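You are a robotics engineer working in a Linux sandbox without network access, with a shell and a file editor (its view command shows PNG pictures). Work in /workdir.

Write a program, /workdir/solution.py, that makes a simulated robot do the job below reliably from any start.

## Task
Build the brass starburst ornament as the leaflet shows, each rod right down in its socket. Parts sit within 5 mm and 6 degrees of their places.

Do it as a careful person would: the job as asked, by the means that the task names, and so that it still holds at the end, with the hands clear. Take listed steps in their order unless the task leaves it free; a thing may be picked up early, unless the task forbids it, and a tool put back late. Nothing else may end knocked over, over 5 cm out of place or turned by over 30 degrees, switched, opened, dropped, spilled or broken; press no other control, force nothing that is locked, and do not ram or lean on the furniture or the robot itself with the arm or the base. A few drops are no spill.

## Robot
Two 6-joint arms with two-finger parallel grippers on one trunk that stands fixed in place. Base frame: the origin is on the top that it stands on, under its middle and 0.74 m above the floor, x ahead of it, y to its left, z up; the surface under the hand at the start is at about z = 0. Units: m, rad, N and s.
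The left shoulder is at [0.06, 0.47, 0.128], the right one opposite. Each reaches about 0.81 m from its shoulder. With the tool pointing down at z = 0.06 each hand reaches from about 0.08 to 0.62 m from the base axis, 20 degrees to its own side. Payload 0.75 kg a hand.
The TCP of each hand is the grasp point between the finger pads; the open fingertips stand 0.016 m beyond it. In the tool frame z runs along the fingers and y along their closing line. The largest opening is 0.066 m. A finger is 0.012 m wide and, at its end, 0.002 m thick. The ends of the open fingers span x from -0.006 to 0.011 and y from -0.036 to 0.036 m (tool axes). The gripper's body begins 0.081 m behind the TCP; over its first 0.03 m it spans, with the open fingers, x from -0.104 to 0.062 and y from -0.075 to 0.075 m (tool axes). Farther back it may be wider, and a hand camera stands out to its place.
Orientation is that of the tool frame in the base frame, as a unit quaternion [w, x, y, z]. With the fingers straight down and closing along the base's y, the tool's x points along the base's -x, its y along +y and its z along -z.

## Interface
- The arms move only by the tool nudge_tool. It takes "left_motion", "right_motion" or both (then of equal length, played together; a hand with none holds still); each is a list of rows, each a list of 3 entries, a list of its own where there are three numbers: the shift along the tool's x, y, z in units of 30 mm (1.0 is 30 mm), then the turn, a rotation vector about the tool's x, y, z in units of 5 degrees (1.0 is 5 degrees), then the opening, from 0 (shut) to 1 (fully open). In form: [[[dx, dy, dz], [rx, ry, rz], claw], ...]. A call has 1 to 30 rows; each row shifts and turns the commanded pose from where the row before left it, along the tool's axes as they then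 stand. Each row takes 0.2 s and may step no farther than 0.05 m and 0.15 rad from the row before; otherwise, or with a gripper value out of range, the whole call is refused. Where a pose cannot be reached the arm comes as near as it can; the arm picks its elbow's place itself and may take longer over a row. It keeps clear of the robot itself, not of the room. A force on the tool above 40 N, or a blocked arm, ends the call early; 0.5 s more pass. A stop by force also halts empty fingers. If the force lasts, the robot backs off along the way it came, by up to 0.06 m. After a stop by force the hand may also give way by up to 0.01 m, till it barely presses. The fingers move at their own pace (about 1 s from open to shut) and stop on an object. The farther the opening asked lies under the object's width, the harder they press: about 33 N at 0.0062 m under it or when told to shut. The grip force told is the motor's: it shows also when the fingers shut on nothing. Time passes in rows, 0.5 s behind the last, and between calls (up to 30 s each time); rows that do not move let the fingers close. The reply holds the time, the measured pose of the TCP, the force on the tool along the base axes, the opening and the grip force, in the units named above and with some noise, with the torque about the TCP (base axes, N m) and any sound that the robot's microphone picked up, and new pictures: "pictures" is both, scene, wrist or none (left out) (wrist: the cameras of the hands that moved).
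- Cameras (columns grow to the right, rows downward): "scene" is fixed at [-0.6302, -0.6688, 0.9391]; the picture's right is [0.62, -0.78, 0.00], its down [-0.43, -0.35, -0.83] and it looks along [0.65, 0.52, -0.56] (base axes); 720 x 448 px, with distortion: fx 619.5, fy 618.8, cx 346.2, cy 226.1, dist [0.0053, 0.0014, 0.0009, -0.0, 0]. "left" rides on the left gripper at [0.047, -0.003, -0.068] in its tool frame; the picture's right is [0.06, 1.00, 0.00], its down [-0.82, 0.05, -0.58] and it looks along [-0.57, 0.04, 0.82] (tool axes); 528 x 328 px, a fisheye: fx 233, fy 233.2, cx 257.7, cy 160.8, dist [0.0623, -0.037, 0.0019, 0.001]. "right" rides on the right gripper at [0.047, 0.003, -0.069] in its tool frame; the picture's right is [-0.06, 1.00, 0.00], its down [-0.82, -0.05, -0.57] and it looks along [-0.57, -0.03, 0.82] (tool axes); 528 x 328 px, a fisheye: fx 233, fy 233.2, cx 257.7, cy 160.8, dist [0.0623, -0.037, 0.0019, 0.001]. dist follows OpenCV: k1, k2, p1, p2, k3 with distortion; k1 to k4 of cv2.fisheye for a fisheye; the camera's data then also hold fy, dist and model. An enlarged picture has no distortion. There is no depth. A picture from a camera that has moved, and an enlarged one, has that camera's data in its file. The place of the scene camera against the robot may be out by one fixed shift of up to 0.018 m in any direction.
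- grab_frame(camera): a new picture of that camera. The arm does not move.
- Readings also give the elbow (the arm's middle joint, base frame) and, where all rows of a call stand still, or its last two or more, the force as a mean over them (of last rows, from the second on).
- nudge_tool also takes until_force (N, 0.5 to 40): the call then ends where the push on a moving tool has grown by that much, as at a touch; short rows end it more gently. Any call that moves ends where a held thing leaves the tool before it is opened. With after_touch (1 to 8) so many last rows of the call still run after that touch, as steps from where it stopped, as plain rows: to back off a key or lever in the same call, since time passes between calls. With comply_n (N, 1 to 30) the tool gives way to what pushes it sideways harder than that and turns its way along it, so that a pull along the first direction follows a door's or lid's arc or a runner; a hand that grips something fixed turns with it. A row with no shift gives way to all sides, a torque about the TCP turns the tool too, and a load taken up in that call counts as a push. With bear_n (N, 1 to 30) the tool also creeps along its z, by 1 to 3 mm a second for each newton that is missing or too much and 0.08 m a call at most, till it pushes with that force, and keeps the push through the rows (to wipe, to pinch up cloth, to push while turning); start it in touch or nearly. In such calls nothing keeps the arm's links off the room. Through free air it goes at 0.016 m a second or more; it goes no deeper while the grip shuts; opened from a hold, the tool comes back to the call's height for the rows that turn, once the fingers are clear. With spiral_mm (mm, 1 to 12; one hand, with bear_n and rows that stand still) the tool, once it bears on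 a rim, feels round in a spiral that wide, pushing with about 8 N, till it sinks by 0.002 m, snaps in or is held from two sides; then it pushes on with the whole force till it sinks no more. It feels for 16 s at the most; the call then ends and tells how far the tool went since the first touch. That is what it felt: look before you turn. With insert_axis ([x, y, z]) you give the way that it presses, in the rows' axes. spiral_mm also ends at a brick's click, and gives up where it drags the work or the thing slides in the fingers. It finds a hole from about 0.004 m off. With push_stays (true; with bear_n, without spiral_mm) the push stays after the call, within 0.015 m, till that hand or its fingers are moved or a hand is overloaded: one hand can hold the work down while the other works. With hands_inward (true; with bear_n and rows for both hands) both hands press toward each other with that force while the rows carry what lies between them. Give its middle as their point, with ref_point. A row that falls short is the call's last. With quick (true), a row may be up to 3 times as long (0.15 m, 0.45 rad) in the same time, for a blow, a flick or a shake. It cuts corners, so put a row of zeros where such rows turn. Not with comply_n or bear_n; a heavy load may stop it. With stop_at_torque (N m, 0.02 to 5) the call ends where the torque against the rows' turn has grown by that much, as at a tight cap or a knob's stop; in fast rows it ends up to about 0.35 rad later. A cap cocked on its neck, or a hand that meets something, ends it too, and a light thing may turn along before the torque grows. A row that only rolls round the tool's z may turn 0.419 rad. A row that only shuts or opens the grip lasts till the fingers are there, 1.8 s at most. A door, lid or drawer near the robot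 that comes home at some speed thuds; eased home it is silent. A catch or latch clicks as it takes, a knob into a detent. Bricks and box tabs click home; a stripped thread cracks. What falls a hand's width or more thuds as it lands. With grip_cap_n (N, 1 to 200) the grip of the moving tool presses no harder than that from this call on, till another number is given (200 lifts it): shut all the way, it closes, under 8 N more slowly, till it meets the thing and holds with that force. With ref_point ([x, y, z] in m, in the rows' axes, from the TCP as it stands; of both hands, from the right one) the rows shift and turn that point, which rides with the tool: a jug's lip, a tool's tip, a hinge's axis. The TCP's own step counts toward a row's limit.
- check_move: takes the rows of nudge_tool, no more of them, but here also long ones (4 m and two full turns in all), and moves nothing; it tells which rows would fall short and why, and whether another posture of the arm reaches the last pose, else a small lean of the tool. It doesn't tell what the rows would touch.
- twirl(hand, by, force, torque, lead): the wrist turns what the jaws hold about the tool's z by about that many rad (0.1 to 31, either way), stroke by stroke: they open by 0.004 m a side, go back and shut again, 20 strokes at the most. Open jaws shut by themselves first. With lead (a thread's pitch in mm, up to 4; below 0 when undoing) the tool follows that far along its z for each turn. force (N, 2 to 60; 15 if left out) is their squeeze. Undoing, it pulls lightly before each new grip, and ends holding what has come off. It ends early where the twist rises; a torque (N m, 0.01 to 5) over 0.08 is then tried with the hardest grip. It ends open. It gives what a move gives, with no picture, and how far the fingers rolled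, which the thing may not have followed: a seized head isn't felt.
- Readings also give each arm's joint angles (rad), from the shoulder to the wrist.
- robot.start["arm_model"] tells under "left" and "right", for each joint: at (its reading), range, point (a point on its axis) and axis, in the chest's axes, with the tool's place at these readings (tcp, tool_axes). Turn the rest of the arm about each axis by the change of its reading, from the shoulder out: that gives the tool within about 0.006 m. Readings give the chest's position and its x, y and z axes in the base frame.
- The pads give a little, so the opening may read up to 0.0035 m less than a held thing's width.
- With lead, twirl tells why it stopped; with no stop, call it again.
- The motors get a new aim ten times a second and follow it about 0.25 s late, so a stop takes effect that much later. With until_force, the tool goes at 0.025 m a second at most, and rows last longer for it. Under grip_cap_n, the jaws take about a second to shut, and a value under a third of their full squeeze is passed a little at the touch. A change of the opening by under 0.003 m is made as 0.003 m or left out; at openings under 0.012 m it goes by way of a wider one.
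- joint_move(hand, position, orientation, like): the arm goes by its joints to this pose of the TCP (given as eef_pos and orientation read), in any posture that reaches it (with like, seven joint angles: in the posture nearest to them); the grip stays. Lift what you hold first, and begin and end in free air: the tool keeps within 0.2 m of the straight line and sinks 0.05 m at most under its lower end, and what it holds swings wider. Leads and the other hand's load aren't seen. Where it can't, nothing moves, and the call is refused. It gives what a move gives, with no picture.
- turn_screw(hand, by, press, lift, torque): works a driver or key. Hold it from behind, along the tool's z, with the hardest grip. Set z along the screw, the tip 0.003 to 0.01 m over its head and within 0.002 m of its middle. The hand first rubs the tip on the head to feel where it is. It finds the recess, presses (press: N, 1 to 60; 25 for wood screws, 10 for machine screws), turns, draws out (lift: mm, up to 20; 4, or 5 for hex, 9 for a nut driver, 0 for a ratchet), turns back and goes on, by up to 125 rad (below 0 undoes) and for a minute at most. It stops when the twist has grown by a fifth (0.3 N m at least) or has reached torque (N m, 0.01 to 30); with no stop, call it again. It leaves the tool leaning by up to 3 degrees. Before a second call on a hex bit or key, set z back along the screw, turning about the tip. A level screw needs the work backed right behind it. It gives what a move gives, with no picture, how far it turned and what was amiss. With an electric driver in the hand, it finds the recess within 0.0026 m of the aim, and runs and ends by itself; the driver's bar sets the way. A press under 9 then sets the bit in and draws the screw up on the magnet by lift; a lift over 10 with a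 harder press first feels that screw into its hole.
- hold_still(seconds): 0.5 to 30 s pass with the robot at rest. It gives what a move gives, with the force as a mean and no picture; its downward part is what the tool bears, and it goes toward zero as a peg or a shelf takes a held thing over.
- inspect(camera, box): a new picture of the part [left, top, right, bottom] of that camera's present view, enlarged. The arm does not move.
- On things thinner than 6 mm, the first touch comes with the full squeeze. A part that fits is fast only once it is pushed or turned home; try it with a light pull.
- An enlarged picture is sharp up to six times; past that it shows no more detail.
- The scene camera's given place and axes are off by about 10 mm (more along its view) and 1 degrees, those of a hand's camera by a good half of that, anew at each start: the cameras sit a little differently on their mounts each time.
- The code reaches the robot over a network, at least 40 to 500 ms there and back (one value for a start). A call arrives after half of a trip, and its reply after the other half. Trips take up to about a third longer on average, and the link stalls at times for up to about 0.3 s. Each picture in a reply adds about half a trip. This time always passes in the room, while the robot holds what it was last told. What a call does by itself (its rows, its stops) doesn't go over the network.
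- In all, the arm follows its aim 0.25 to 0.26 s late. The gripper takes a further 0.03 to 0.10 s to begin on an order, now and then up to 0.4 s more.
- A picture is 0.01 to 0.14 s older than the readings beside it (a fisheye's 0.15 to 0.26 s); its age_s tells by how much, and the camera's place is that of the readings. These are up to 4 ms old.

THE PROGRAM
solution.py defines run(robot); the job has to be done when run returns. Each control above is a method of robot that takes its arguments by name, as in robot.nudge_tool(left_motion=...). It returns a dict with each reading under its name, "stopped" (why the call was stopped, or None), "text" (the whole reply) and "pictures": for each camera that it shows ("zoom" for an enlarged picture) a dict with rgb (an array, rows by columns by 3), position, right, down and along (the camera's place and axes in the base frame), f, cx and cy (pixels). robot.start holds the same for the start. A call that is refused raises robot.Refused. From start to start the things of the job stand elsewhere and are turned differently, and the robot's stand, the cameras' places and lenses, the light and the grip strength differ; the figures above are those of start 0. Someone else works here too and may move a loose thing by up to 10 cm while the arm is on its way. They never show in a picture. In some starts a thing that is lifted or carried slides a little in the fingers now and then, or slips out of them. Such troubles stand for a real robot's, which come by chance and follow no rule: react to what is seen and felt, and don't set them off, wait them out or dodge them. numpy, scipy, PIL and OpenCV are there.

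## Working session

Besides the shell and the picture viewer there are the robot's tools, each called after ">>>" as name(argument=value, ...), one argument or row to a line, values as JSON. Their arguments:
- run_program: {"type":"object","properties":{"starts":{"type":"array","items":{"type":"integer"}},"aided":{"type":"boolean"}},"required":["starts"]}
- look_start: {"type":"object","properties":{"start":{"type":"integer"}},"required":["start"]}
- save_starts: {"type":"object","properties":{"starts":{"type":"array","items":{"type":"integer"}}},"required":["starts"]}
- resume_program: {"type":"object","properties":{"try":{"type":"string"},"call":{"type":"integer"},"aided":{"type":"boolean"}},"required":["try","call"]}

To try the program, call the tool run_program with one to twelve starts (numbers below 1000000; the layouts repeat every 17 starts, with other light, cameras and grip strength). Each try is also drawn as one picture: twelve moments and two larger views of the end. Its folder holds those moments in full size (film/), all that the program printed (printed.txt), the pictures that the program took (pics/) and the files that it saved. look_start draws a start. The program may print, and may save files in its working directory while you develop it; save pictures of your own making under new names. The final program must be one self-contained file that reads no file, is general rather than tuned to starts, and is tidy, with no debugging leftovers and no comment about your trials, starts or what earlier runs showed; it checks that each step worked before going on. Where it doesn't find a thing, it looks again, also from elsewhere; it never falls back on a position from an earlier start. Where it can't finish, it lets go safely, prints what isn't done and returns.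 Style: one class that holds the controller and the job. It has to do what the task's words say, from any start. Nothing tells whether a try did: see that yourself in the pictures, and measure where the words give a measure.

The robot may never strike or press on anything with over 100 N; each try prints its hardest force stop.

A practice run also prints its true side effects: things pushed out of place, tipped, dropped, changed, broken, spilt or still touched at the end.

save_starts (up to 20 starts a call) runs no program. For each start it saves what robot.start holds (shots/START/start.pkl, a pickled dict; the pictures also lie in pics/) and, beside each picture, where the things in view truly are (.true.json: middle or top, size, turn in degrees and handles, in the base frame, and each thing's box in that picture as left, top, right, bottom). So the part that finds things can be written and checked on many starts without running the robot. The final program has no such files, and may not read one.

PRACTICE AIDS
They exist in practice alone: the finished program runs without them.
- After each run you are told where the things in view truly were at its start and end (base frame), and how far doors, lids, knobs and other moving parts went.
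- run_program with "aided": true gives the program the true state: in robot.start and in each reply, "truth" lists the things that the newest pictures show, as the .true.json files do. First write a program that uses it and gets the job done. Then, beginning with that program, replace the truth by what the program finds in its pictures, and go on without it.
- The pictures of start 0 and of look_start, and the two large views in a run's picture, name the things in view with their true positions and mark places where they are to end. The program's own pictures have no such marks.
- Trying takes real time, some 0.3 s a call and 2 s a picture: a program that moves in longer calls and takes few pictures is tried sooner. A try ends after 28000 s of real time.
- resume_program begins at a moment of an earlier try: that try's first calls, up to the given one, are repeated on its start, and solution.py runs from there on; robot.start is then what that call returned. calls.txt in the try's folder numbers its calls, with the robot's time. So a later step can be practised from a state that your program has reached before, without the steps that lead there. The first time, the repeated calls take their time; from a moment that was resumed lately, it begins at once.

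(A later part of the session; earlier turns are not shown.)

```bash
cd /workdir/dev; wc -l main.py; cat main.py | sed -n 1,420p
```

```text
1743 main.py
"""Builds the brass starburst: the gold-tipped rod first, then the six black-tipped, then the six white-tipped ones.

Stand, rods and fingertips are measured by fitting their outlines to the hand cameras' pictures. Each rod is
taken by its head, measured in the fingers, aimed at its socket by sight and fed down to the socket's floor.
A rod that is lost on the way is searched for and picked up again. Poses are 4 x 4 matrices; units are m and rad.
"""
import re
from collections import namedtuple

import cv2
import numpy as np
from scipy.optimize import linear_sum_assignment
from scipy.spatial.transform import Rotation

UP = np.array([0.0, 0.0, 1.0])

# The robot and its room. Grip points are where a rod's axis lies between the pads, in the tool frame.
SIDE = {"left": 1, "right": -1}
OTHER = {"left": "right", "right": "left"}
UPPER_ARM, ELBOW_SET, FOREARM, HAND, FULL_SPAN = 0.3059, 0.1962, 0.3, 0.1998, 0.601
JOINT_LOW = np.array([-3.0, -1.7, 0.3, -2.6, 0.25, -2.95])
JOINT_HIGH = np.array([3.0, 1.18, 3.0, 2.6, 2.16, 2.95])
FRICTION_BAND = np.array([4.4, 7.5, 7.5, 2.0, 1.6, 4.2]) * 1e-3
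MOST_TRIM = np.array([12, 20, 24, 12, 12, 12]) * 1e-3
FULL_OPENING, NEAR_OPENING = 0.066, 0.032
GRIP_POINT, TIP_GRIP_POINT = np.array([0.003, 0.0, 0.004]), np.array([0.0055, 0.0, 0.01])
ROOM_LOW, ROOM_HIGH = np.array([-0.3, -0.68, 0.0]), np.array([0.68, 0.555, 1.0])

# The stand, measured from the middle of its ball: a socket's floor is at SEAT, its rim at MOUTH.
BALL_Z, BALL_R, STEM_R = 0.105, 0.0236, 0.0069
BASE_TOP, BASE_R, BASE_FILLET = -0.0555, 0.059, 0.0015
SEAT, MOUTH, TUBE_R, LIP, BORE_R, CHAMFER = 0.024, 0.046, 0.00526, 0.0006, 0.00334, 0.00144

# The leaflet's steps in their order, with each socket's tilt and azimuth in degrees.
RINGS = {"gold": [(0, 0)], "black": [(26, 60 * k) for k in range(6)], "white": [(52, 30 + 60 * k) for k in range(6)]}
KINDS = [kind for kind, sockets in RINGS.items() for _ in sockets]

# The rods, their blocks and the leaflet.
LENGTH = {"gold": 0.15, "black": 0.125, "white": 0.1}
HEAD_R, HEAD_LENGTH, HEAD_FILLET, SHAFT_R, TIP_FILLET = 0.0073, 0.022, 0.0037, 0.0029, 0.0008
BLOCK_TOP, ROD_FOOT = 0.04, 0.008
LEAFLET_SIZE, LEAFLET_LEAN = np.array([0.42, 0.325]), np.radians(54.5)

# Slants (degrees) to hold a rod at, so that its tip shows beyond the fingertips or in the gap between the fingers.
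SLANTS = {"gold": (0, 6, 12, 16, -56, -62),
          "black": (0, 6, 12, 16, 20, -56, -62),
          "white": (0, 6, 12, 18, 24, -56, -62)}
LYING_SLANTS = (-56, -62, -68, -76)
# Slants that serve only to move a rod from an awkward place.
ODD_SLANTS = (-175, -160, -140, -118, -104, -90, -76, -62, 0, 25, 45, 66, 78, 90, 104, 118)

# The tip's height over a socket while aiming, limits on the cost of a way, and how often to try again.
HOVER = 0.01
AWKWARD, TOO_TIGHT, HOPELESS = 25, 60, 150
SETBACKS, SEARCHES = 20, 3

# A rod waiting to be set. It rests in the "left" or "right" block, in a "socket" or on the "table";
# shown is its length in sight, and share how much of its outline was seen.
Rod = namedtuple("Rod", "kind pose shown rest share", defaults=[1])
Sight = namedtuple("Sight", "view camera outline streaks")


# Geometry

def unit(v):
    v = np.asarray(v, float)
    return v / (np.linalg.norm(v, axis=-1, keepdims=True) + 1e-12)


def turn(v):
    return Rotation.from_rotvec(np.array(v, float)).as_matrix()


def turn_of(R):
    return Rotation.from_matrix(np.array(R[:3, :3])).as_rotvec()


def spin(axis, angle):
    """Rotations about the x, y or z axis (0, 1, 2)."""
    angle = np.asarray(angle, float)
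    i, j = (axis + 1) % 3, (axis + 2) % 3
    R = np.zeros(angle.shape + (3, 3))
    R[..., axis, axis] = 1
    R[..., i, i] = R[..., j, j] = np.cos(angle)
    R[..., j, i], R[..., i, j] = np.sin(angle), -np.sin(angle)
    return R


def pose(R=np.eye(3), p=(0, 0, 0)):
    T = np.eye(4)
    T[:3, :3], T[:3, 3] = R, p
    return T


def inv(T):
    return pose(T[:3, :3].T, -T[:3, :3].T @ T[:3, 3])


def apply(T, X):
    return np.asarray(X) @ T[:3, :3].T + T[:3, 3]


def shifted(T, offset):
    T = T.copy()
    T[..., :3, 3] += offset
    return T


def between(A, B, step=0.01):
    """Poses on the straight way from A to B, B included."""
    w = turn_of(inv(A) @ B)
    n = int(np.ceil(max(np.linalg.norm(B[:3, 3] - A[:3, 3]) / step, np.linalg.norm(w) / (4 * step), 1)))
    return np.array([pose(A[:3, :3] @ turn(w * t), A[:3, 3] * (1 - t) + B[:3, 3] * t) for t in np.arange(1, n + 1) / n])


def frame(z, x_hint=(0.83, 0.55, 0.1)):
    """A rotation whose z axis is the given one."""
    z = unit(z)
    x = unit(np.asarray(x_hint, float) - z * np.dot(x_hint, z))
    return np.c_[x, np.cross(z, x), z]


def ring(axis, n):
    """n unit vectors spread evenly round an axis."""
    w = (np.arange(n) + 0.5) * 2 * np.pi / n
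    return np.c_[np.cos(w), np.sin(w)] @ frame(axis)[:, :2].T


def cylinder(origin, axis, length, radius):
    return np.r_[origin, axis, length, radius][None]


def capsule(a, b, radius):
    return np.r_[a, b, radius][None]


def moved_solids(T, solids):
    return np.c_[apply(T, solids[:, :3]), solids[:, 3:6] @ T[:3, :3].T, solids[:, 6:]]


def ray_hits(X, eye, cylinders):
    """For each point and cylinder (origin, axis, length, radius): does it stand between point and eye?"""
    A, U, length, radius = cylinders[:, :3], cylinders[:, 3:6], cylinders[:, 6], cylinders[:, 7]
    V = eye - X
    pa, va = X @ U.T - (A * U).sum(1), V @ U.T
    va = np.where(abs(va) < 1e-12, 1e-12, va)
    a = (V * V).sum(1)[:, None] - va ** 2 + 1e-15
    b = (X * V).sum(1)[:, None] - V @ A.T - pa * va
    c = (X * X).sum(1)[:, None] - 2 * X @ A.T + (A * A).sum(1) - pa ** 2 - radius ** 2
    root = np.sqrt(np.maximum(b * b - a * c, 0))
    s0, s1 = -pa / va, (length - pa) / va
    enter = np.maximum(np.maximum((-b - root) / a, np.minimum(s0, s1)), 0)
    leave = np.minimum(np.minimum((-b + root) / a, np.maximum(s0, s1)), 1)
    return enter < leave


def gaps(centres, radii, capsules):
    """Smallest gap between each sphere and the capsules."""
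    A, D = capsules[:, :3], capsules[:, 3:6] - capsules[:, :3]
    square = (D * D).sum(1) + 1e-12
    along = centres @ D.T - (A * D).sum(1)
    t = np.clip(along / square, 0, 1)
    apart = (centres * centres).sum(-1)[..., None] - 2 * centres @ A.T + (A * A).sum(1) - 2 * t * along + t * t * square
    return (np.sqrt(np.maximum(apart, 0)) - capsules[:, 6]).min(-1) - radii


def box_gaps(centres, radii, place, half):
    """Gap between each sphere and a box."""
    out = abs(apply(inv(place), centres)) - half
    return np.linalg.norm(np.maximum(out, 0), axis=-1) + np.minimum(out.max(-1), 0) - radii


def peaks(score, spacing, count):
    """Where a map's highest local tops above 0 lie."""
    top = (score >= cv2.dilate(score, np.ones((spacing, spacing), np.uint8))) & (score > 0)
    return np.argwhere(top)[np.argsort(-score[top])][:count]


def steep(excess):
    """A cost that is 1 where a margin is just kept, and grows quickly beyond."""
    return np.exp(np.minimum(excess / 0.005, 20))


# The arms

def shoulder(hand):
    return np.array([0.06, 0.47 * SIDE[hand], 0.128])


def chain(hand, q):
    """Elbow, wrist and tool pose for joint angles q (or for an array of them)."""
    q, s = np.asarray(q, float), -SIDE[hand]
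    waist = spin(2, s * q[..., 0])
    elbow = shoulder(hand) + UPPER_ARM * (waist @ spin(1, q[..., 1] + ELBOW_SET))[..., 2]
    fore = waist @ spin(1, q[..., 1] + q[..., 2])
    wrist = elbow + FOREARM * fore[..., 2]
    T = np.zeros(q.shape[:-1] + (4, 4))
    T[..., :3, :3] = fore @ spin(2, s * q[..., 3]) @ spin(1, q[..., 4]) @ spin(2, s * q[..., 5])
    T[..., :3, 3], T[..., 3, 3] = wrist + HAND * T[..., :3, 2], 1
    return elbow, wrist, T


def forward(hand, q):
    return chain(hand, q)[2]


def backward(hand, T):
    """Joint angles (elbow up, wrist not flipped) for tool poses, and the wrist's distance from the shoulder."""
    s = -SIDE[hand]
    w = T[..., :3, 3] - HAND * T[..., :3, 2] - shoulder(hand)
    span = np.linalg.norm(w, axis=-1)
    bend = np.arccos(np.clip((span ** 2 - UPPER_ARM ** 2 - FOREARM ** 2) / (2 * UPPER_ARM * FOREARM), -1, 1))
    heading = np.arctan2(w[..., 1], w[..., 0])
    upper = np.arccos(w[..., 2] / span) - np.arctan2(FOREARM * np.sin(bend), UPPER_ARM + FOREARM * np.cos(bend))
    R = np.swapaxes(spin(2, heading) @ spin(1, upper + bend), -1, -2) @ T[..., :3, :3]
    return np.stack([s * heading, upper - ELBOW_SET, bend + ELBOW_SET, s * np.arctan2(R[..., 1, 2], R[..., 0, 2]),
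                     np.arccos(np.clip(R[..., 2, 2], -1, 1)), s * np.arctan2(R[..., 2, 1], -R[..., 2, 0])], -1), span


# The robot's mast, the arms' feet and the boxes behind them, as capsules.
TRUNK = np.vstack([capsule([0, 0, 0], [0, 0, 0.06], 0.052), capsule([0.005, 0, 0.08], [-0.18, 0, 0.59], 0.024),
                   capsule([-0.16, 0, 0.66], [-0.08, 0, 0.68], 0.09)]
                  + [capsule(shoulder(hand) - 0.1 * UP, shoulder(hand), 0.1) for hand in SIDE]
                  + [capsule([-0.2, y, 0.04], [0, y, 0.04], 0.06) for y in (-0.5, -0.44, 0.44, 0.5)])

# The gripper's body and one finger as spheres (centre in the tool frame, radius).
BODY = np.array([[x, y, -0.101, 0.022] for x in (-0.025, 0.01, 0.043) for y in (-0.056, -0.028, 0, 0.028, 0.056)]
                + [[x, y, z, 0.024] for x in (-0.055, -0.088) for y in (-0.012, 0.012) for z in (-0.104, -0.135)]
                + [[0.047, 0, -0.072, 0.016], [0, 0, -0.135, 0.04], [0, 0, -0.17, 0.04], [0, 0, -0.205, 0.045]])
FINGER = np.array([[0.004, 0.002, 0.011, 0.007], [0.003, 0.004, 0.0, 0.01], [0.003, 0.007, -0.015, 0.014],
                   [0.003, 0.012, -0.035, 0.019], [0.003, 0.018, -0.058, 0.025]])


def hand_spheres(width):
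    return np.vstack([BODY] + [(FINGER + [0, width / 2, 0, 0]) * [1, s, 1, 1] for s in (1, -1)])


def finger_corners(side, width):
    """In the tool frame: along the inner lower edge to the tip, across it, and back along the outer upper edge."""
    return np.array([[-0.0099, 0.0028, -0.0142], [0.0007, -0.0001, 0.0158], [0.0106, -0.0001, 0.016],
                     [0.0106, 0.0015, 0.016], [0.0155, 0.0129, -0.009]]) * [1, side, 1] + [0, side * width / 2, 0]


# The stand and the rods

AXES = np.array([spin(2, np.radians(azimuth)) @ spin(1, np.radians(tilt)) @ UP
                 for sockets in RINGS.values() for tilt, azimuth in sockets])
STAND_SOLID = np.vstack([cylinder(np.zeros(3), a, MOUTH, TUBE_R) for a in AXES]
                        + [cylinder(UP * BASE_TOP, UP, -BASE_TOP, STEM_R),
                           cylinder(-UP * BALL_Z, UP, BALL_Z + BASE_TOP - BASE_FILLET, BASE_R - 0.0005)])


def rod_solid(T, kind, pad=0.0):
    """A rod's frame lies on its head's end, with z running to its tip."""
    return np.r_[cylinder(T[:3, 3] - pad * T[:3, 2], T[:3, 2], HEAD_LENGTH + 2 * pad, HEAD_R + pad),
                 cylinder(T[:3, 3], T[:3, 2], LENGTH[kind] + pad, SHAFT_R + pad)]


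def rod_capsules(T, kind):
    return np.r_[capsule(apply(T, UP * 0.005), apply(T, UP * (HEAD_LENGTH - 0.005)), HEAD_R + 0.0005),
                 capsule(T[:3, 3], apply(T, UP * LENGTH[kind]), SHAFT_R)]


def rod_spheres(T, kind):
    stations = np.r_[0.006, 0.016, np.linspace(0.026, LENGTH[kind] - SHAFT_R, 13)]
    return np.c_[apply(T, np.outer(stations, UP)), np.where(stations < HEAD_LENGTH, HEAD_R, SHAFT_R) + 0.0005]


def seated(socket):
    """A rod's pose in the stand when it is right down in this socket."""
    return pose(frame(-AXES[socket]), AXES[socket] * (SEAT + LENGTH[KINDS[socket]]))


def standing(kind, x, y):
    """A rod's pose when it stands in a block."""
    return pose(frame(-UP), [x, y, ROD_FOOT + LENGTH[kind]])


def lying(kind, middle, heading):
    """A rod's pose when it lies flat on the table, its x axis pointing down."""
    R = spin(2, heading) @ spin(1, np.pi / 2 + (HEAD_R - SHAFT_R) / LENGTH[kind])
    return pose(R, np.r_[middle[:2] - R[:2, 2] * LENGTH[kind] / 2, HEAD_R])


# Grips: a grip is a rod's pose in the tool frame

ROLLS = np.array([pose(spin(2, a)) for a in np.arange(24) * np.pi / 12])


def grip_of(slant, point=GRIP_POINT, station=HEAD_LENGTH / 2):
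    """A rod's pose in the tool when it is held so far from its head's end, slanting so far to the camera's side."""
    R = spin(1, np.radians(slant))
    return pose(R, point - R[:, 2] * station)


def slant_of(grip):
    """How far a held rod slants to the camera's side of the tool's axis."""
    return np.arctan2(grip[0, 2], grip[2, 2])


def station_of(grip):
    """How far from its head's end the fingers take the rod."""
    return apply(inv(grip), TIP_GRIP_POINT)[2]


def swung(grip, angles, station=HEAD_LENGTH / 2):
    """A rod's poses in the tool after it has swung between the pads, about a point so far from its head's end."""
    pivot = apply(grip, UP * station)
    T = np.tile(pose(p=pivot), np.shape(angles) + (1, 1))
    T[..., :3, :3] = spin(1, angles)
    return T @ pose(p=-pivot) @ pose(frame(grip[:3, 2], np.cross([0, 1, 0], grip[:3, 2])), grip[:3, 3])


def girth(grip):
    """The rod's thickness where the fingers take it."""
    return 2 * (HEAD_R if station_of(grip) < HEAD_LENGTH + 0.004 else SHAFT_R)


def is_flat(rod):
    return rod.rest == "table" and abs(rod.pose[2, 2]) < 0.6


def opening_for(rod, grip):
    return girth(grip) + (0.008 if is_flat(rod) else 0.012) if rod.rest == "table" else NEAR_OPENING


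def lift_of(rod, T):
    """The first move with a rod that has been taken at this pose."""
    if rod.rest != "table" or T[2, 2] < -0.96:
        return -0.05 * T[:3, 2]
    return UP * (0.05 if is_flat(rod) else 0.012)


def hands_for(rod):
    return [hand for hand in SIDE if rod.pose[1, 3] * SIDE[hand] > -0.2]


# Outlines

def edge(X, along, out, sign=0.0):
    """Outline points as rows: place, tangent, outward normal, and +1 where the outside is brighter."""
    return np.c_[X, np.broadcast_to(along, X.shape), np.broadcast_to(out, X.shape), np.full(len(X), sign)]


def moved_edges(T, E):
    return np.c_[apply(T, E[:, :3]), E[:, 3:6] @ T[:3, :3].T, E[:, 6:9] @ T[:3, :3].T, E[:, 9:]]


def side_outline(eye, origin, axis, radius, stations):
    """The two sides of a cylinder as the eye sees them."""
    e = eye - origin - axis * np.dot(eye - origin, axis)
    k = min(radius / (np.linalg.norm(e) + 1e-9), 1)
    normals = [unit(e) * k + s * np.cross(axis, unit(e)) * np.sqrt(1 - k * k) for s in (1, -1)]
    return np.vstack([edge(origin + np.outer(stations, axis) + radius * n, axis, n) for n in normals])


def end_outline(eye, centre, axis, radius, fillet, n):
    """The rounded rim at a cylinder's end as the eye sees it."""
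    u = ring(axis, n)
    core = centre - axis * fillet + u * (radius - fillet)
    across, ahead = ((eye - core) * u).sum(1), (eye - core) @ axis
    out = unit(u * abs(ahead)[:, None] + np.outer(abs(across), axis))
    return edge(core + fillet * out, np.cross(axis, u), out)[across * ahead < 0]


def stand_outline(eye, filled, others):
    """The stand's visible edges in its own frame (origin in the ball); the last column numbers the sockets."""
    parts = []
    for i, axis in enumerate(AXES):
        u = ring(axis, 20)
        bore = edge(axis * (MOUTH - CHAMFER) + BORE_R * u, np.cross(axis, u), u, 1)
        ray = unit(eye - bore[:, :3])
        slope = np.maximum(ray @ axis, 0.01)[:, None]
        open_to_eye = np.linalg.norm(BORE_R * u + (ray / slope - axis) * CHAMFER, axis=1) < TUBE_R - LIP - 0.0001
        E = np.vstack([bore[open_to_eye & (i not in filled)], end_outline(eye, axis * MOUTH, axis, TUBE_R, LIP, 28),
                       side_outline(eye, np.zeros(3), axis, TUBE_R, np.linspace(BALL_R + 0.003, MOUTH - 0.002, 9))])
        parts.append(np.c_[E, np.full(len(E), i)])
    u, k = ring(eye, 80), BALL_R / np.linalg.norm(eye)
    out = unit(eye) * k + u * np.sqrt(1 - k * k)
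    E = np.vstack([edge(BALL_R * out, np.cross(unit(eye), u), out),
                   end_outline(eye, UP * BASE_TOP, UP, BASE_R, BASE_FILLET, 200),
                   side_outline(eye, np.zeros(3), UP, BASE_R, np.linspace(0.004 - BALL_Z, BASE_TOP - 0.004, 12)),
                   side_outline(eye, np.zeros(3), UP, STEM_R, np.linspace(-0.047, -0.026, 8))])
    E = np.vstack(parts + [np.c_[E, np.full(len(E), -1)]])
    X = E[:, :3] + 0.0002 * E[:, 6:9]
    hit = ray_hits(X, eye, np.vstack([STAND_SOLID, *others]))
    own = np.flatnonzero(E[:, 10] >= 0)
    hit[own, E[own, 10].astype(int)] = False
    ahead = (X * unit(eye - X)).sum(1)
    return E[~hit.any(1) & ~((ahead < 0) & ((X * X).sum(1) - ahead ** 2 < BALL_R ** 2))]


def rod_outline(eye, shown, others=()):
    """A rod's visible edges in its own frame, over the length that is shown."""
    o = np.zeros(3)
    head = np.vstack([end_outline(eye, o, -UP, HEAD_R, HEAD_FILLET, 64),
                      end_outline(eye, UP * HEAD_LENGTH, UP, HEAD_R, HEAD_FILLET, 64),
                      side_outline(eye, o, UP, HEAD_R, np.linspace(HEAD_FILLET, HEAD_LENGTH - HEAD_FILLET, 12))])
    shaft = np.vstack([side_outline(eye, o, UP, SHAFT_R, np.arange(HEAD_LENGTH + 0.001, shown - 0.001, 0.002)),
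                       end_outline(eye, UP * shown, UP, SHAFT_R, TIP_FILLET, 40)])
    solid = np.r_[cylinder(UP * 0.001, UP, HEAD_LENGTH - 0.002, HEAD_R), cylinder(o, UP, shown, SHAFT_R)]
    E = np.vstack([head[~ray_hits(head[:, :3], eye, solid[1:])[:, 0]],
                   shaft[~ray_hits(shaft[:, :3], eye, solid[:1])[:, 0]]])
    return E[~ray_hits(E[:, :3], eye, np.vstack(others)).any(1)] if len(others) else E


def leaflet_outline():
    w, h = LEAFLET_SIZE
    corners = np.array([[-w / 2, 0, 0], [w / 2, 0, 0], [w / 2, h, 0], [-w / 2, h, 0]])
    return np.vstack([edge(a + np.outer(np.linspace(0.04, 0.96, 14), b - a), unit(b - a), np.cross(unit(b - a), UP))
                      for a, b in zip(corners, np.roll(corners, -1, 0))])


def finger_outline(width):
    parts = []
    for s in (1, -1):
        c = finger_corners(s, width)
        for a, b, out, n in zip(c, c[1:], ([-1, -s, 0], [0, -s, 0.3], [1, 0, 1], [1, s, 1]), (18, 16, 4, 24)):
            parts.append(edge(a + np.outer(np.linspace(0.1, 0.9, n), b - a), unit(b - a), unit(out), 1))
```

```bash
cd /workdir/dev; sed -n 420,860p main.py
```

```text
            parts.append(edge(a + np.outer(np.linspace(0.1, 0.9, n), b - a), unit(b - a), unit(out), 1))
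    return np.vstack(parts)


def behind_fingers(eye, X, width, pad=0.001):
    """Which points (tool frame) the fingers hide from the eye, taking them as a screen through their outline."""
    flat = lambda P: np.c_[-(P - eye)[:, 0], (P - eye)[:, 1]] / np.maximum((P - eye)[:, 2:], 1e-3)
    p, hidden = flat(X), np.zeros(len(X), bool)
    for s in (1, -1):
        c = flat(finger_corners(s, width) + [pad, -s * pad, 0])
        inside = np.ones(len(X), bool)
        for a, b in zip(c, c[1:]):
            inside &= s * ((b - a)[0] * (p - a)[:, 1] - (b - a)[1] * (p - a)[:, 0]) <= 0
        hidden |= inside
    return hidden & (X[:, 2] > 0.012)


# Matching outlines to pictures

def view_of(picture, blur=0.8):
    """A picture's lens with its log colours, gradients and glare."""
    rgb = cv2.GaussianBlur(np.asarray(picture["rgb"], np.float32), (0, 0), blur)
    glare = np.float32(rgb.min(2) > 238)
    rgb = rgb * (110 / max(float(np.mean(rgb)), 30)) + 15
    root = 2 * np.sqrt(rgb)
    view = {k: picture.get(k) for k in ("f", "cx", "cy", "dist", "model")}
    view.update(fy=picture.get("fy", picture["f"]), size=np.array(rgb.shape[1::-1]), log=np.log(rgb), glare=glare,
                gx=cv2.Sobel(root, -1, 1, 0) / 8, gy=cv2.Sobel(root, -1, 0, 1) / 8)
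    return view


def project(view, Y):
    """Pixels of points given in the camera's frame."""
    Y = np.asarray(Y)
    if view.get("model") == "fisheye":
        r = np.hypot(Y[..., 0], Y[..., 1]) + 1e-12
        t = np.arctan2(r, Y[..., 2])
        scale = t * np.polyval(np.r_[view["dist"][::-1], 1], np.minimum(t, 1.3) ** 2) / r
    else:
        scale = 1 / np.maximum(Y[..., 2], 1e-3)
    return Y[..., :2] * scale[..., None] * [view["f"], view["fy"]] + [view["cx"], view["cy"]]


def in_view(view, px, margin=3):
    return ((px > margin) & (px < view["size"] - 1 - margin)).all(-1)


def sample(image, px):
    if not np.size(px):
        return np.zeros(np.shape(px)[:-1] + image.shape[2:])
    return cv2.remap(image, np.asarray(px, np.float32), None, cv2.INTER_LINEAR, borderMode=cv2.BORDER_REPLICATE)


def trace(view, T, E):
    """Pixels and outward picture normals of outline points, for the thing's pose T in the camera."""
    Y = apply(T, E[:, :3])
    px = project(view, Y)
    t = unit(project(view, Y + 1e-4 * E[:, 3:6] @ T[:3, :3].T) - px)
    n = np.c_[t[:, 1], -t[:, 0]]
    out = project(view, Y + 1e-4 * E[:, 6:9] @ T[:3, :3].T) - px
    return Y, px, n * np.where((out * n).sum(1) < 0, -1, 1)[:, None]


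def contrast(view, px, n, sign, offsets):
    """Edge strength along the normals of outline points."""
    q = px[:, None] + offsets[None, :, None] * n[:, None]
    g = sample(view["gx"], q) * n[:, None, :1] + sample(view["gy"], q) * n[:, None, 1:]
    light = g.mean(2)
    hue = np.linalg.norm(g - light[..., None], axis=2)
    return np.where(sign[:, None] > 0, np.maximum(light, 0) * 1.5, np.hypot(light, 2 * hue))


def measure(view, T, E, sigma):
    """How far the nearest edge lies from each outline point, and how much to trust it."""
    Y, px, n = trace(view, T, E)
    s = np.linspace(-2.5 * sigma, 2.5 * sigma, int(max(21, 7 * sigma)))
    e = contrast(view, px, n, E[:, 9], s)
    w = (e / (1 + e / 1.5)) ** 3 * np.exp(-0.5 * (s / sigma) ** 2) + 1e-9
    w /= w.sum(1, keepdims=True)
    shift = w @ s
    spread = w @ s ** 2 - shift ** 2
    weight = np.minimum((w * e).sum(1) / 0.35, 1) ** 2 / (1 + 2 * spread / sigma ** 2) * in_view(view, px)
    return Y, px, n, shift, weight


def doubt(angle, place):
    """The information matrix of a pose known to so many degrees and metres."""
    return np.diag(1 / np.r_[np.radians(angle) * np.ones(3), place * np.ones(3)] ** 2)


def fit(view, outline, T, prior, information, sigmas):
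    """Pulls the pose T (thing in camera) onto the picture's edges; gives it with its information matrix."""
    H = information
    for sigma in sigmas:
        E = outline(T)
        if len(E) < 10:
            break
        Y, px, n, shift, weight = measure(view, T, E, sigma)
        g = np.stack([((project(view, Y + 1e-5 * a) - px) * n).sum(1) / 1e-5 for a in np.eye(3)], 1)
        J = np.c_[np.cross(Y - T[:3, 3], g), g]
        off = np.r_[turn_of(T[:3, :3] @ prior[:3, :3].T), T[:3, 3] - prior[:3, 3]]
        step = np.zeros(6)
        for _ in range(3):
            w = weight / (1 + ((shift - J @ step) / (0.6 * sigma)) ** 2) / sigma ** 2
            H = J.T @ (J * w[:, None]) + information
            step = np.linalg.solve(H, 1.25 * J.T @ (w * shift) - information @ off)
        T = pose(turn(step[:3]) @ T[:3, :3], T[:3, 3] + step[3:])
    return T, H


def evidence(view, T, E):
    """For each outline point: has the picture an edge right there, and could it show one?"""
    _, px, n = trace(view, T, E)
    s = np.arange(-5, 5.1, 0.5)
    e = contrast(view, px, n, E[:, 9], s)
    near, far = e[:, abs(s) <= 1].max(1), e[:, abs(s) >= 2.5].mean(1)
    peak = abs(s[abs(s) <= 2.5][e[:, abs(s) <= 2.5].argmax(1)]) <= 1
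    found = peak & (near > 0.1) & (near > 1.3 * far)
    blinded = sample(view["glare"], np.stack([px - 2 * n, px + 2 * n], 1)).min(1) > 0.5
    return found, in_view(view, px) & (found | ~blinded)


def support(view, T, E, least=1):
    """The share of the outline that the picture bears out, counted over at least so many points."""
    found, fair = evidence(view, T, E)
    return (found & fair).sum() / max(fair.sum(), least)


def hunt(view, outline, guesses, reach, keep):
    """Slides each guess's outline over the picture by up to reach pixels; gives the poses that match best."""
    if "maps" not in view:
        view["maps"] = []
        for a in np.arange(8) * np.pi / 4:
            g = view["gx"] * np.float32(np.cos(a)) + view["gy"] * np.float32(np.sin(a))
            light = g.mean(2)
            for e in (np.hypot(light, 2 * np.linalg.norm(g - light[..., None], axis=2)), np.maximum(light, 0) * 2):
                e = cv2.resize(e / (e + 0.6), None, fx=1 / 3, fy=1 / 3, interpolation=cv2.INTER_AREA)
                view["maps"].append(cv2.GaussianBlur(e, (0, 0), 0.8) - cv2.GaussianBlur(e, (0, 0), 4) * 0.8)
    r = int(reach / 3) + 1
    maps = np.pad(np.array(view["maps"]), ((0, 0), (2 * r, 2 * r), (2 * r, 2 * r)))
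    found = []
    for T in guesses:
        E = outline(T)
        _, px, n = trace(view, T, E)
        use = in_view(view, px, 4 - 3 * r)
        layer = 2 * (np.round(np.arctan2(n[:, 1], n[:, 0]) / (np.pi / 4)).astype(int) % 8) + (E[:, 9] > 0)
        score = np.zeros((2 * r + 1, 2 * r + 1), np.float32)
        for (x, y), k in zip(np.round((px[use] - 1) / 3).astype(int) + r, layer[use]):
            score += maps[k, y:y + 2 * r + 1, x:x + 2 * r + 1]
        dy, dx = np.unravel_index(score.argmax(), score.shape)
        moved = T.copy()
        depth = np.mean(apply(T, E[:, :3])[:, 2]) if len(E) else 0
        moved[:2, 3] += np.array([dx - r, dy - r]) * 3 * depth / view["f"]
        found.append((float(score.max()) / np.sqrt(max(len(E), 1)), moved))
    return [T for _, T in sorted(found, key=lambda f: -f[0])[:keep]]


def sweep(view, camera, E, xs, ys):
    """For each shift (x, y) of an outline over the table, how well the picture's edges match it."""
    shifts = np.stack([*np.meshgrid(xs, ys, indexing="ij"), np.zeros((len(xs), len(ys)))], -1) @ camera[:3, :3]
    total = np.zeros(shifts.shape[:2], np.float32)
    for point, tangent in zip(apply(inv(camera), E[:, :3]), E[:, 3:6] @ camera[:3, :3]):
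        px = project(view, point + shifts)
        t = np.float32(unit(project(view, point + shifts + 1e-4 * tangent) - px))
        gx, gy = sample(view["gx"], px), sample(view["gy"], px)
        across = np.linalg.norm(gx * t[..., 1:] - gy * t[..., :1], axis=2)
        along = np.linalg.norm(gx * t[..., :1] + gy * t[..., 1:], axis=2)
        total += (across - along) / (across + along + 0.6) * in_view(view, px)
    return total / len(E)


def likely_tips(view, mount, grip, kind):
    """Scans along a held rod's image for cross edges that end a smooth stretch: how clear each is, and its grip."""
    eye, w = mount[:3, 3], np.linspace(-0.9, 0.9, 21)
    sight = apply(grip, UP * HEAD_LENGTH / 2) - eye
    end_on = np.arctan2(sight[0], sight[2]) - slant_of(grip)
    side = -np.sign(end_on)
    grips = swung(grip, end_on + side * np.radians(np.arange(0, 85, 0.05)))
    arc = np.stack([side * SHAFT_R * np.cos(w), SHAFT_R * np.sin(w), np.full(21, LENGTH[kind] - 0.0003), np.ones(21)])
    X = np.swapaxes(grips @ arc, 1, 2)[..., :3]
    px = project(view, apply(inv(mount), X))
    d = np.float32(unit(np.gradient(px, axis=0)))
    g = (sample(view["gx"], px) * d[..., :1] + sample(view["gy"], px) * d[..., 1:]).mean(1)
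    light = g.mean(1)
    bare = in_view(view, px).all(1) & ~ray_hits(X[:, 10], eye, rod_solid(grip, kind, 0.0002)[:1])[:, 0]
    strength = np.hypot(light, 2 * np.linalg.norm(g - light[:, None], axis=1)) * bare
    behind = np.lib.stride_tricks.sliding_window_view(strength[:-21], 120).max(1)
    clearness = strength[140:] * bare[100:-40] / (behind + 0.05)
    return [(clearness[i], grips[140 + i]) for i, _ in peaks(np.float32(clearness[:, None] - 1), 21, 4)]


def top_view(view, camera, xs, ys, height):
    """The picture's log colours laid out on a level grid at this height, and where the grid is in view."""
    X = np.stack([*np.meshgrid(xs, ys, indexing="ij"), np.full((len(xs), len(ys)), height)], -1)
    Y = apply(inv(camera), X)
    px = project(view, Y)
    return sample(view["log"], px), in_view(view, px) & (Y[..., 2] > 0.5 * np.linalg.norm(Y, axis=-1))


# Finding a stray rod

def streaks(view, camera, place, solids, boxes):
    """Thin yellow streaks round a place, where these things hide nothing: the eye, middle and direction of each."""
    steps, eye, height = np.arange(-0.14, 0.14, 0.001), camera[:3, 3], place[2] + 0.005
    colours, valid = top_view(view, camera, place[0] + steps, place[1] + steps, height)
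    yellow = cv2.GaussianBlur(colours[..., 1] - colours[..., 2], (0, 0), 1)
    ridge = cv2.morphologyEx(yellow, cv2.MORPH_TOPHAT, cv2.getStructuringElement(cv2.MORPH_ELLIPSE, (17, 17)))
    X = np.stack([*np.meshgrid(place[0] + steps, place[1] + steps, indexing="ij"), np.full(valid.shape, height)], -1)
    ground = eye + (X - eye) * eye[2] / (eye[2] - height)
    valid &= np.array([~ray_hits(row, eye, solids).any(1) for row in ground])
    for box in boxes:
        valid &= box_gaps(ground, 0, *box) > -0.008
    ridge = np.float32(0.3 * np.tanh(ridge / 0.3) * valid * (X[..., 0] < 0.6))
    directions, t, scores = spin(2, np.radians(np.arange(0, 180, 1.5)))[..., 0], np.arange(-32, 33), []
    for direction in directions:
        line = np.zeros((65, 65), np.float32)
        np.add.at(line, tuple(np.round(32 + np.outer(direction[:2], t)).astype(int)), 1 / 65)
        scores.append(cv2.filter2D(ridge, -1, line, borderType=cv2.BORDER_CONSTANT))
    strength, best = np.max(scores, 0), np.argmax(scores, 0)
    return [(eye, X[i, j], directions[best[i, j]]) for i, j in peaks(strength - 0.085, 81, 3)]


def crossings(first, second, length):
    """The poses that a rod can have if it makes these two streaks, seen from different places."""
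    normals = [unit(np.cross(middle - eye, direction)) for eye, middle, direction in (first, second)]
    axis, eye, ray = np.cross(*normals), first[0], first[1] - first[0]
    if np.linalg.norm(axis) < 0.2:
        return []
    point = eye + ray * (normals[1] @ (second[0] - eye)) / (normals[1] @ ray)
    poses = [pose(frame(sense * axis), point - sense * unit(axis) * station)
             for sense in (1, -1) for station in np.arange(0.01, length, 0.004)]
    return [T for T in poses if -0.02 < apply(T, np.outer([0, length], UP))[:, 2].min() < 0.2]


def fit_jointly(sights, T):
    """Pulls a pose (base frame) onto the edges in several pictures at once."""
    for sigmas in ((6, 4), (3, 2), (1.5, 1.5)):
        spread = np.linalg.inv(doubt(4, 0.008))
        for sight in sights:
            back, B = inv(sight.camera), np.kron(np.eye(2), sight.camera[:3, :3])
            seen, H = fit(sight.view, sight.outline, back @ T, back @ T, B.T @ np.linalg.inv(spread) @ B, sigmas)
            T, spread = sight.camera @ seen, B @ np.linalg.inv(H) @ B.T + np.linalg.inv(doubt(0.8, 0.002))
    return T


def likeness(sight, T):
    """How well one picture bears out a rod at about this pose (base frame), its head counting most."""
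    T = inv(sight.camera) @ T
    T, _ = fit(sight.view, sight.outline, T, T, doubt(0.8, 0.003), (5, 4, 3, 2, 1.5, 1.5))
    E = sight.outline(T)
    head = E[:, 2] <= HEAD_LENGTH
    return 0.6 * support(sight.view, T, E[head], 60) + 0.4 * support(sight.view, T, E[~head], 60)


def triangulate(sights, length, known):
    """The rod that the newest picture and an earlier one agree on best: the second best likeness, and its pose."""
    new = sights[-1]
    guesses = [inv(new.camera) @ T for streak in new.streaks for sight in sights[:-1] for other in sight.streaks
               for T in crossings(streak, other, length)]
    guesses = [T for T in guesses if T[2, 3] > 0.03]
    starts = [new.camera @ T for T in hunt(new.view, new.outline, guesses, 6, 10)]
    fits = [fit_jointly(sights[::-1], T) for T in starts + known]
    rated = [(sorted(likeness(sight, T) for sight in sights)[-2], T) for T in fits]
    return max(rated, key=lambda f: f[0], default=(0, None))


class Starburst:
    """Drives both arms and builds the ornament. A step that does not work out raises RuntimeError."""

    def __init__(self, robot):
        self.robot = robot
        self.q, self.width, self.force = {}, {}, {}
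        self.read(robot.start)
        self.command = {hand: forward(hand, self.q[hand]) for hand in SIDE}
        self.trim = {hand: np.zeros(6) for hand in SIDE}
        self.barred = {hand: [] for hand in SIDE}
        self.claw = {hand: FULL_OPENING for hand in SIDE}
        self.lens = {hand: view_of(robot.start["pictures"][hand]) for hand in SIDE}
        self.given_mount = {hand: inv(self.command[hand]) @ self.place_of(robot.start["pictures"][hand])
                            for hand in SIDE}
        self.prepared, self.reviewed, self.filled = False, True, set()
        self.held = {hand: None for hand in SIDE}
        self.working, self.target, self.fallen, self.vain_searches = "left", 0, None, 0
        self.random = np.random.default_rng(0)
        self.forget()

    def forget(self):
        """Drops all that has been measured."""
        self.mount = dict(self.given_mount)
        # Per arm: joint offsets, base shift and camera twist; then the stand's x, y and turn.
        spread = np.r_[0.025, 0.025, 0.025, 0.04, 0.04, 0.04, [0.002] * 3, [0.007] * 3]
        self.state = np.zeros(27)
        self.covariance = np.diag(np.r_[spread, spread, 1, 1, 1] ** 2)
        self.stand_known, self.stand_moved = False, False
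        self.boxes, self.sites, self.stock = {}, {hand: [] for hand in SIDE}, []

    # Readings and the model of the arms

    def read(self, reply):
        for hand in SIDE:
            q = np.delete(np.asarray(reply[hand + "_joint angles"], float), 2)
            place = forward(hand, q)[:3, 3]
            J = (forward(hand, q + 1e-5 * np.eye(6))[:, :3, 3] - place).T / 1e-5
            self.q[hand] = q + J.T @ np.linalg.solve(J @ J.T + 0.05 * np.eye(3), reply[hand + "_eef_pos"] - place)
            self.width[hand] = reply[hand + "_grip_width"]
            self.force[hand] = np.array(reply[hand + "_force"])
        return reply

    @staticmethod
    def place_of(picture):
        axes = Rotation.from_matrix(np.c_[picture["right"], picture["down"], picture["along"]])
        return pose(axes.as_matrix(), picture["position"])

    def errors(self, hand, state=None):
        x = (self.state if state is None else state)[:24].reshape(2, 12)[list(SIDE).index(hand)]
        return x[:6], x[6:9], pose(turn(x[9:]))

    def tool(self, hand, q=None, state=None):
        offsets, shift, twist = self.errors(hand, state)
        return shifted(forward(hand, (self.q[hand] if q is None else q) + offsets) @ twist, shift)

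    def joints(self, hand, T):
        """Readings that put the tool at these poses, and how much reach is to spare (below 0: out of reach)."""
        offsets, shift, twist = self.errors(hand)
        q, span = backward(hand, shifted(T, -shift) @ inv(twist))
        q = q - offsets
        slack = np.minimum(q - JOINT_LOW, JOINT_HIGH - q).min(-1)
        return q, np.minimum(FULL_SPAN - span, 0.1 * slack)

    def camera(self, hand, state=None):
        return self.tool(hand, state=state) @ self.mount[hand]

    def stand(self, state=None):
        x, y, yaw = (self.state if state is None else state)[24:]
        return pose(spin(2, yaw), [x, y, BALL_Z])

    def doubt_stand(self):
        """Makes the next sight alone decide where the stand is."""
        self.covariance[24:], self.covariance[:, 24:] = 0, 0
        self.covariance[24:, 24:] = np.diag([0.05, 0.05, 0.3]) ** 2

    def learn(self, hand, seen, information):
        """Refines the arm's errors and the stand's place from one sight of the stand (an iterated Kalman step)."""
        def miss(state):
            T = inv(self.camera(hand, state)) @ self.stand(state)
            return np.r_[turn_of(seen[:3, :3] @ T[:3, :3].T), seen[:3, 3] - T[:3, 3]]

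        noise = 4 * np.linalg.inv(information) + np.linalg.inv(doubt(0.3, 0.0007))
        x = self.state
        for i in range(3):
            r = miss(x)
            J = np.array([(r - miss(x + 1e-6 * e)) / 1e-6 for e in np.eye(len(x))]).T
            # What the arm's errors cannot account for is taken as a move of the stand.
            if not i and r @ np.linalg.solve(J @ self.covariance @ J.T + noise, r) > 40:
                self.note("JUMP", r * 1000)
                self.doubt_stand()
            gain = self.covariance @ J.T @ np.linalg.inv(J @ self.covariance @ J.T + noise)
            x = self.state + gain @ (r + J @ (x - self.state))
        self.state = x
        self.covariance = self.covariance - gain @ J @ self.covariance
        self.covariance = (self.covariance + self.covariance.T) / 2

    # Moving

    def play(self, hand, poses):
        """Sends the commanded poses as rows, unless one would fall short: that posture is avoided from then on."""
        rows, ends, last = [], [], self.command[hand]
        for goal in poses:
            for T in between(last, goal, 0.033):
                step = inv(last) @ T
                rows.append([(step[:3, 3] / 0.03).tolist(), (np.degrees(turn_of(step)) / 5).tolist(),
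                             self.claw[hand] / FULL_OPENING])
                ends.append(T)
                last = T
        for i in range(0, len(rows), 30):
            motion = {hand + "_motion": rows[i:i + 30]}
            short = re.search(r"fall short: row (\d+)", self.robot.check_move(**motion)["text"])
            if short:
                self.barred[hand].append(backward(hand, ends[i + int(short[1]) - 1])[0])
                self.note("SHORT", hand, self.barred[hand][-1], self.robot.check_move(**motion)["text"])
                raise RuntimeError("the arm cannot go that way")
            reply = self.read(self.robot.nudge_tool(**motion))
            if reply["stopped"]:
                self.command[hand] = forward(hand, self.q[hand] + self.sag(hand, self.q[hand]))
                raise RuntimeError(reply["stopped"])
            self.command[hand] = ends[min(i + 30, len(rows)) - 1]
            if self.has_lost(hand):
                raise RuntimeError("the rod slipped out of the fingers")

    def has_lost(self, hand):
        return self.held[hand] is not None and self.width[hand] < 0.002

    @staticmethod
    def sag(hand, q):
        _, wrist, T = chain(hand, q)
        lever = np.linalg.norm((wrist + 0.08 * T[..., :3, 2] - shoulder(hand))[..., :2], axis=-1)
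        return np.array([0, 0.0, -0.009, 0, -0.0015, 0]) + np.multiply.outer(lever, [0, -0.04, 0, 0, 0, 0])

    def follow(self, hand, path, rest=0):
        """Runs through joint readings, leading each joint by its sag and its friction."""
        path = np.atleast_2d(path)
        steps = np.diff(np.vstack([self.q[hand], path]), axis=0)
        lead, aims = np.zeros(6), []
        for q, step in zip(path, steps):
            lead = np.clip(lead + step / 0.002, -1, 1)
            aims.append(q + self.sag(hand, q) + self.trim[hand] + lead * FRICTION_BAND)
        self.play(hand, forward(hand, np.array(aims + aims[-1:] * rest)))

    def glide(self, hand, T, step=0.01):
        """Moves the tool in a straight line."""
        self.follow(hand, self.joints(hand, between(self.tool(hand), T, step))[0])

    def settle(self, hand, T, point, within, axis=UP, tries=8):
        """Corrects until a point of the tool is this near its place across the axis. Gives what is left."""
        for i in range(tries + 1):
            now = self.tool(hand)
            off = apply(T, point) - apply(now, point)
            along = off @ T[:3, :3] @ axis
            across = np.sqrt(max(off @ off - along ** 2, 0))
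            if i == tries or (across < within and abs(along) < 3 * within
                              and np.linalg.norm(turn_of(inv(now) @ T)) < 0.012):
                return across
            goal = self.joints(hand, T)[0]
            self.follow(hand, goal)
            self.trim[hand] = np.clip(self.trim[hand] + 0.5 * (goal - self.q[hand]), -MOST_TRIM, MOST_TRIM)

    def set_claw(self, hand, width):
        self.claw[hand] = width
        self.play(hand, [self.command[hand]] * 3)

    # Keeping clear

    def obstacles(self, hand, ignore=None, arms=True):
        parts = [TRUNK]
        if arms:
            elbow, wrist, T = chain(OTHER[hand], self.q[OTHER[hand]])
            parts += [capsule(elbow, wrist, 0.05), capsule(wrist, apply(T, -0.06 * UP), 0.06)]
            parts += [capsule(apply(T, p), apply(T, -0.11 * UP), 0.045)
                      for p in ([0, 0.06, -0.08], [0, -0.06, -0.08], [-0.08, 0, -0.12], [0, 0, -0.02])]
        if self.stand_known:
            S = self.stand()
```

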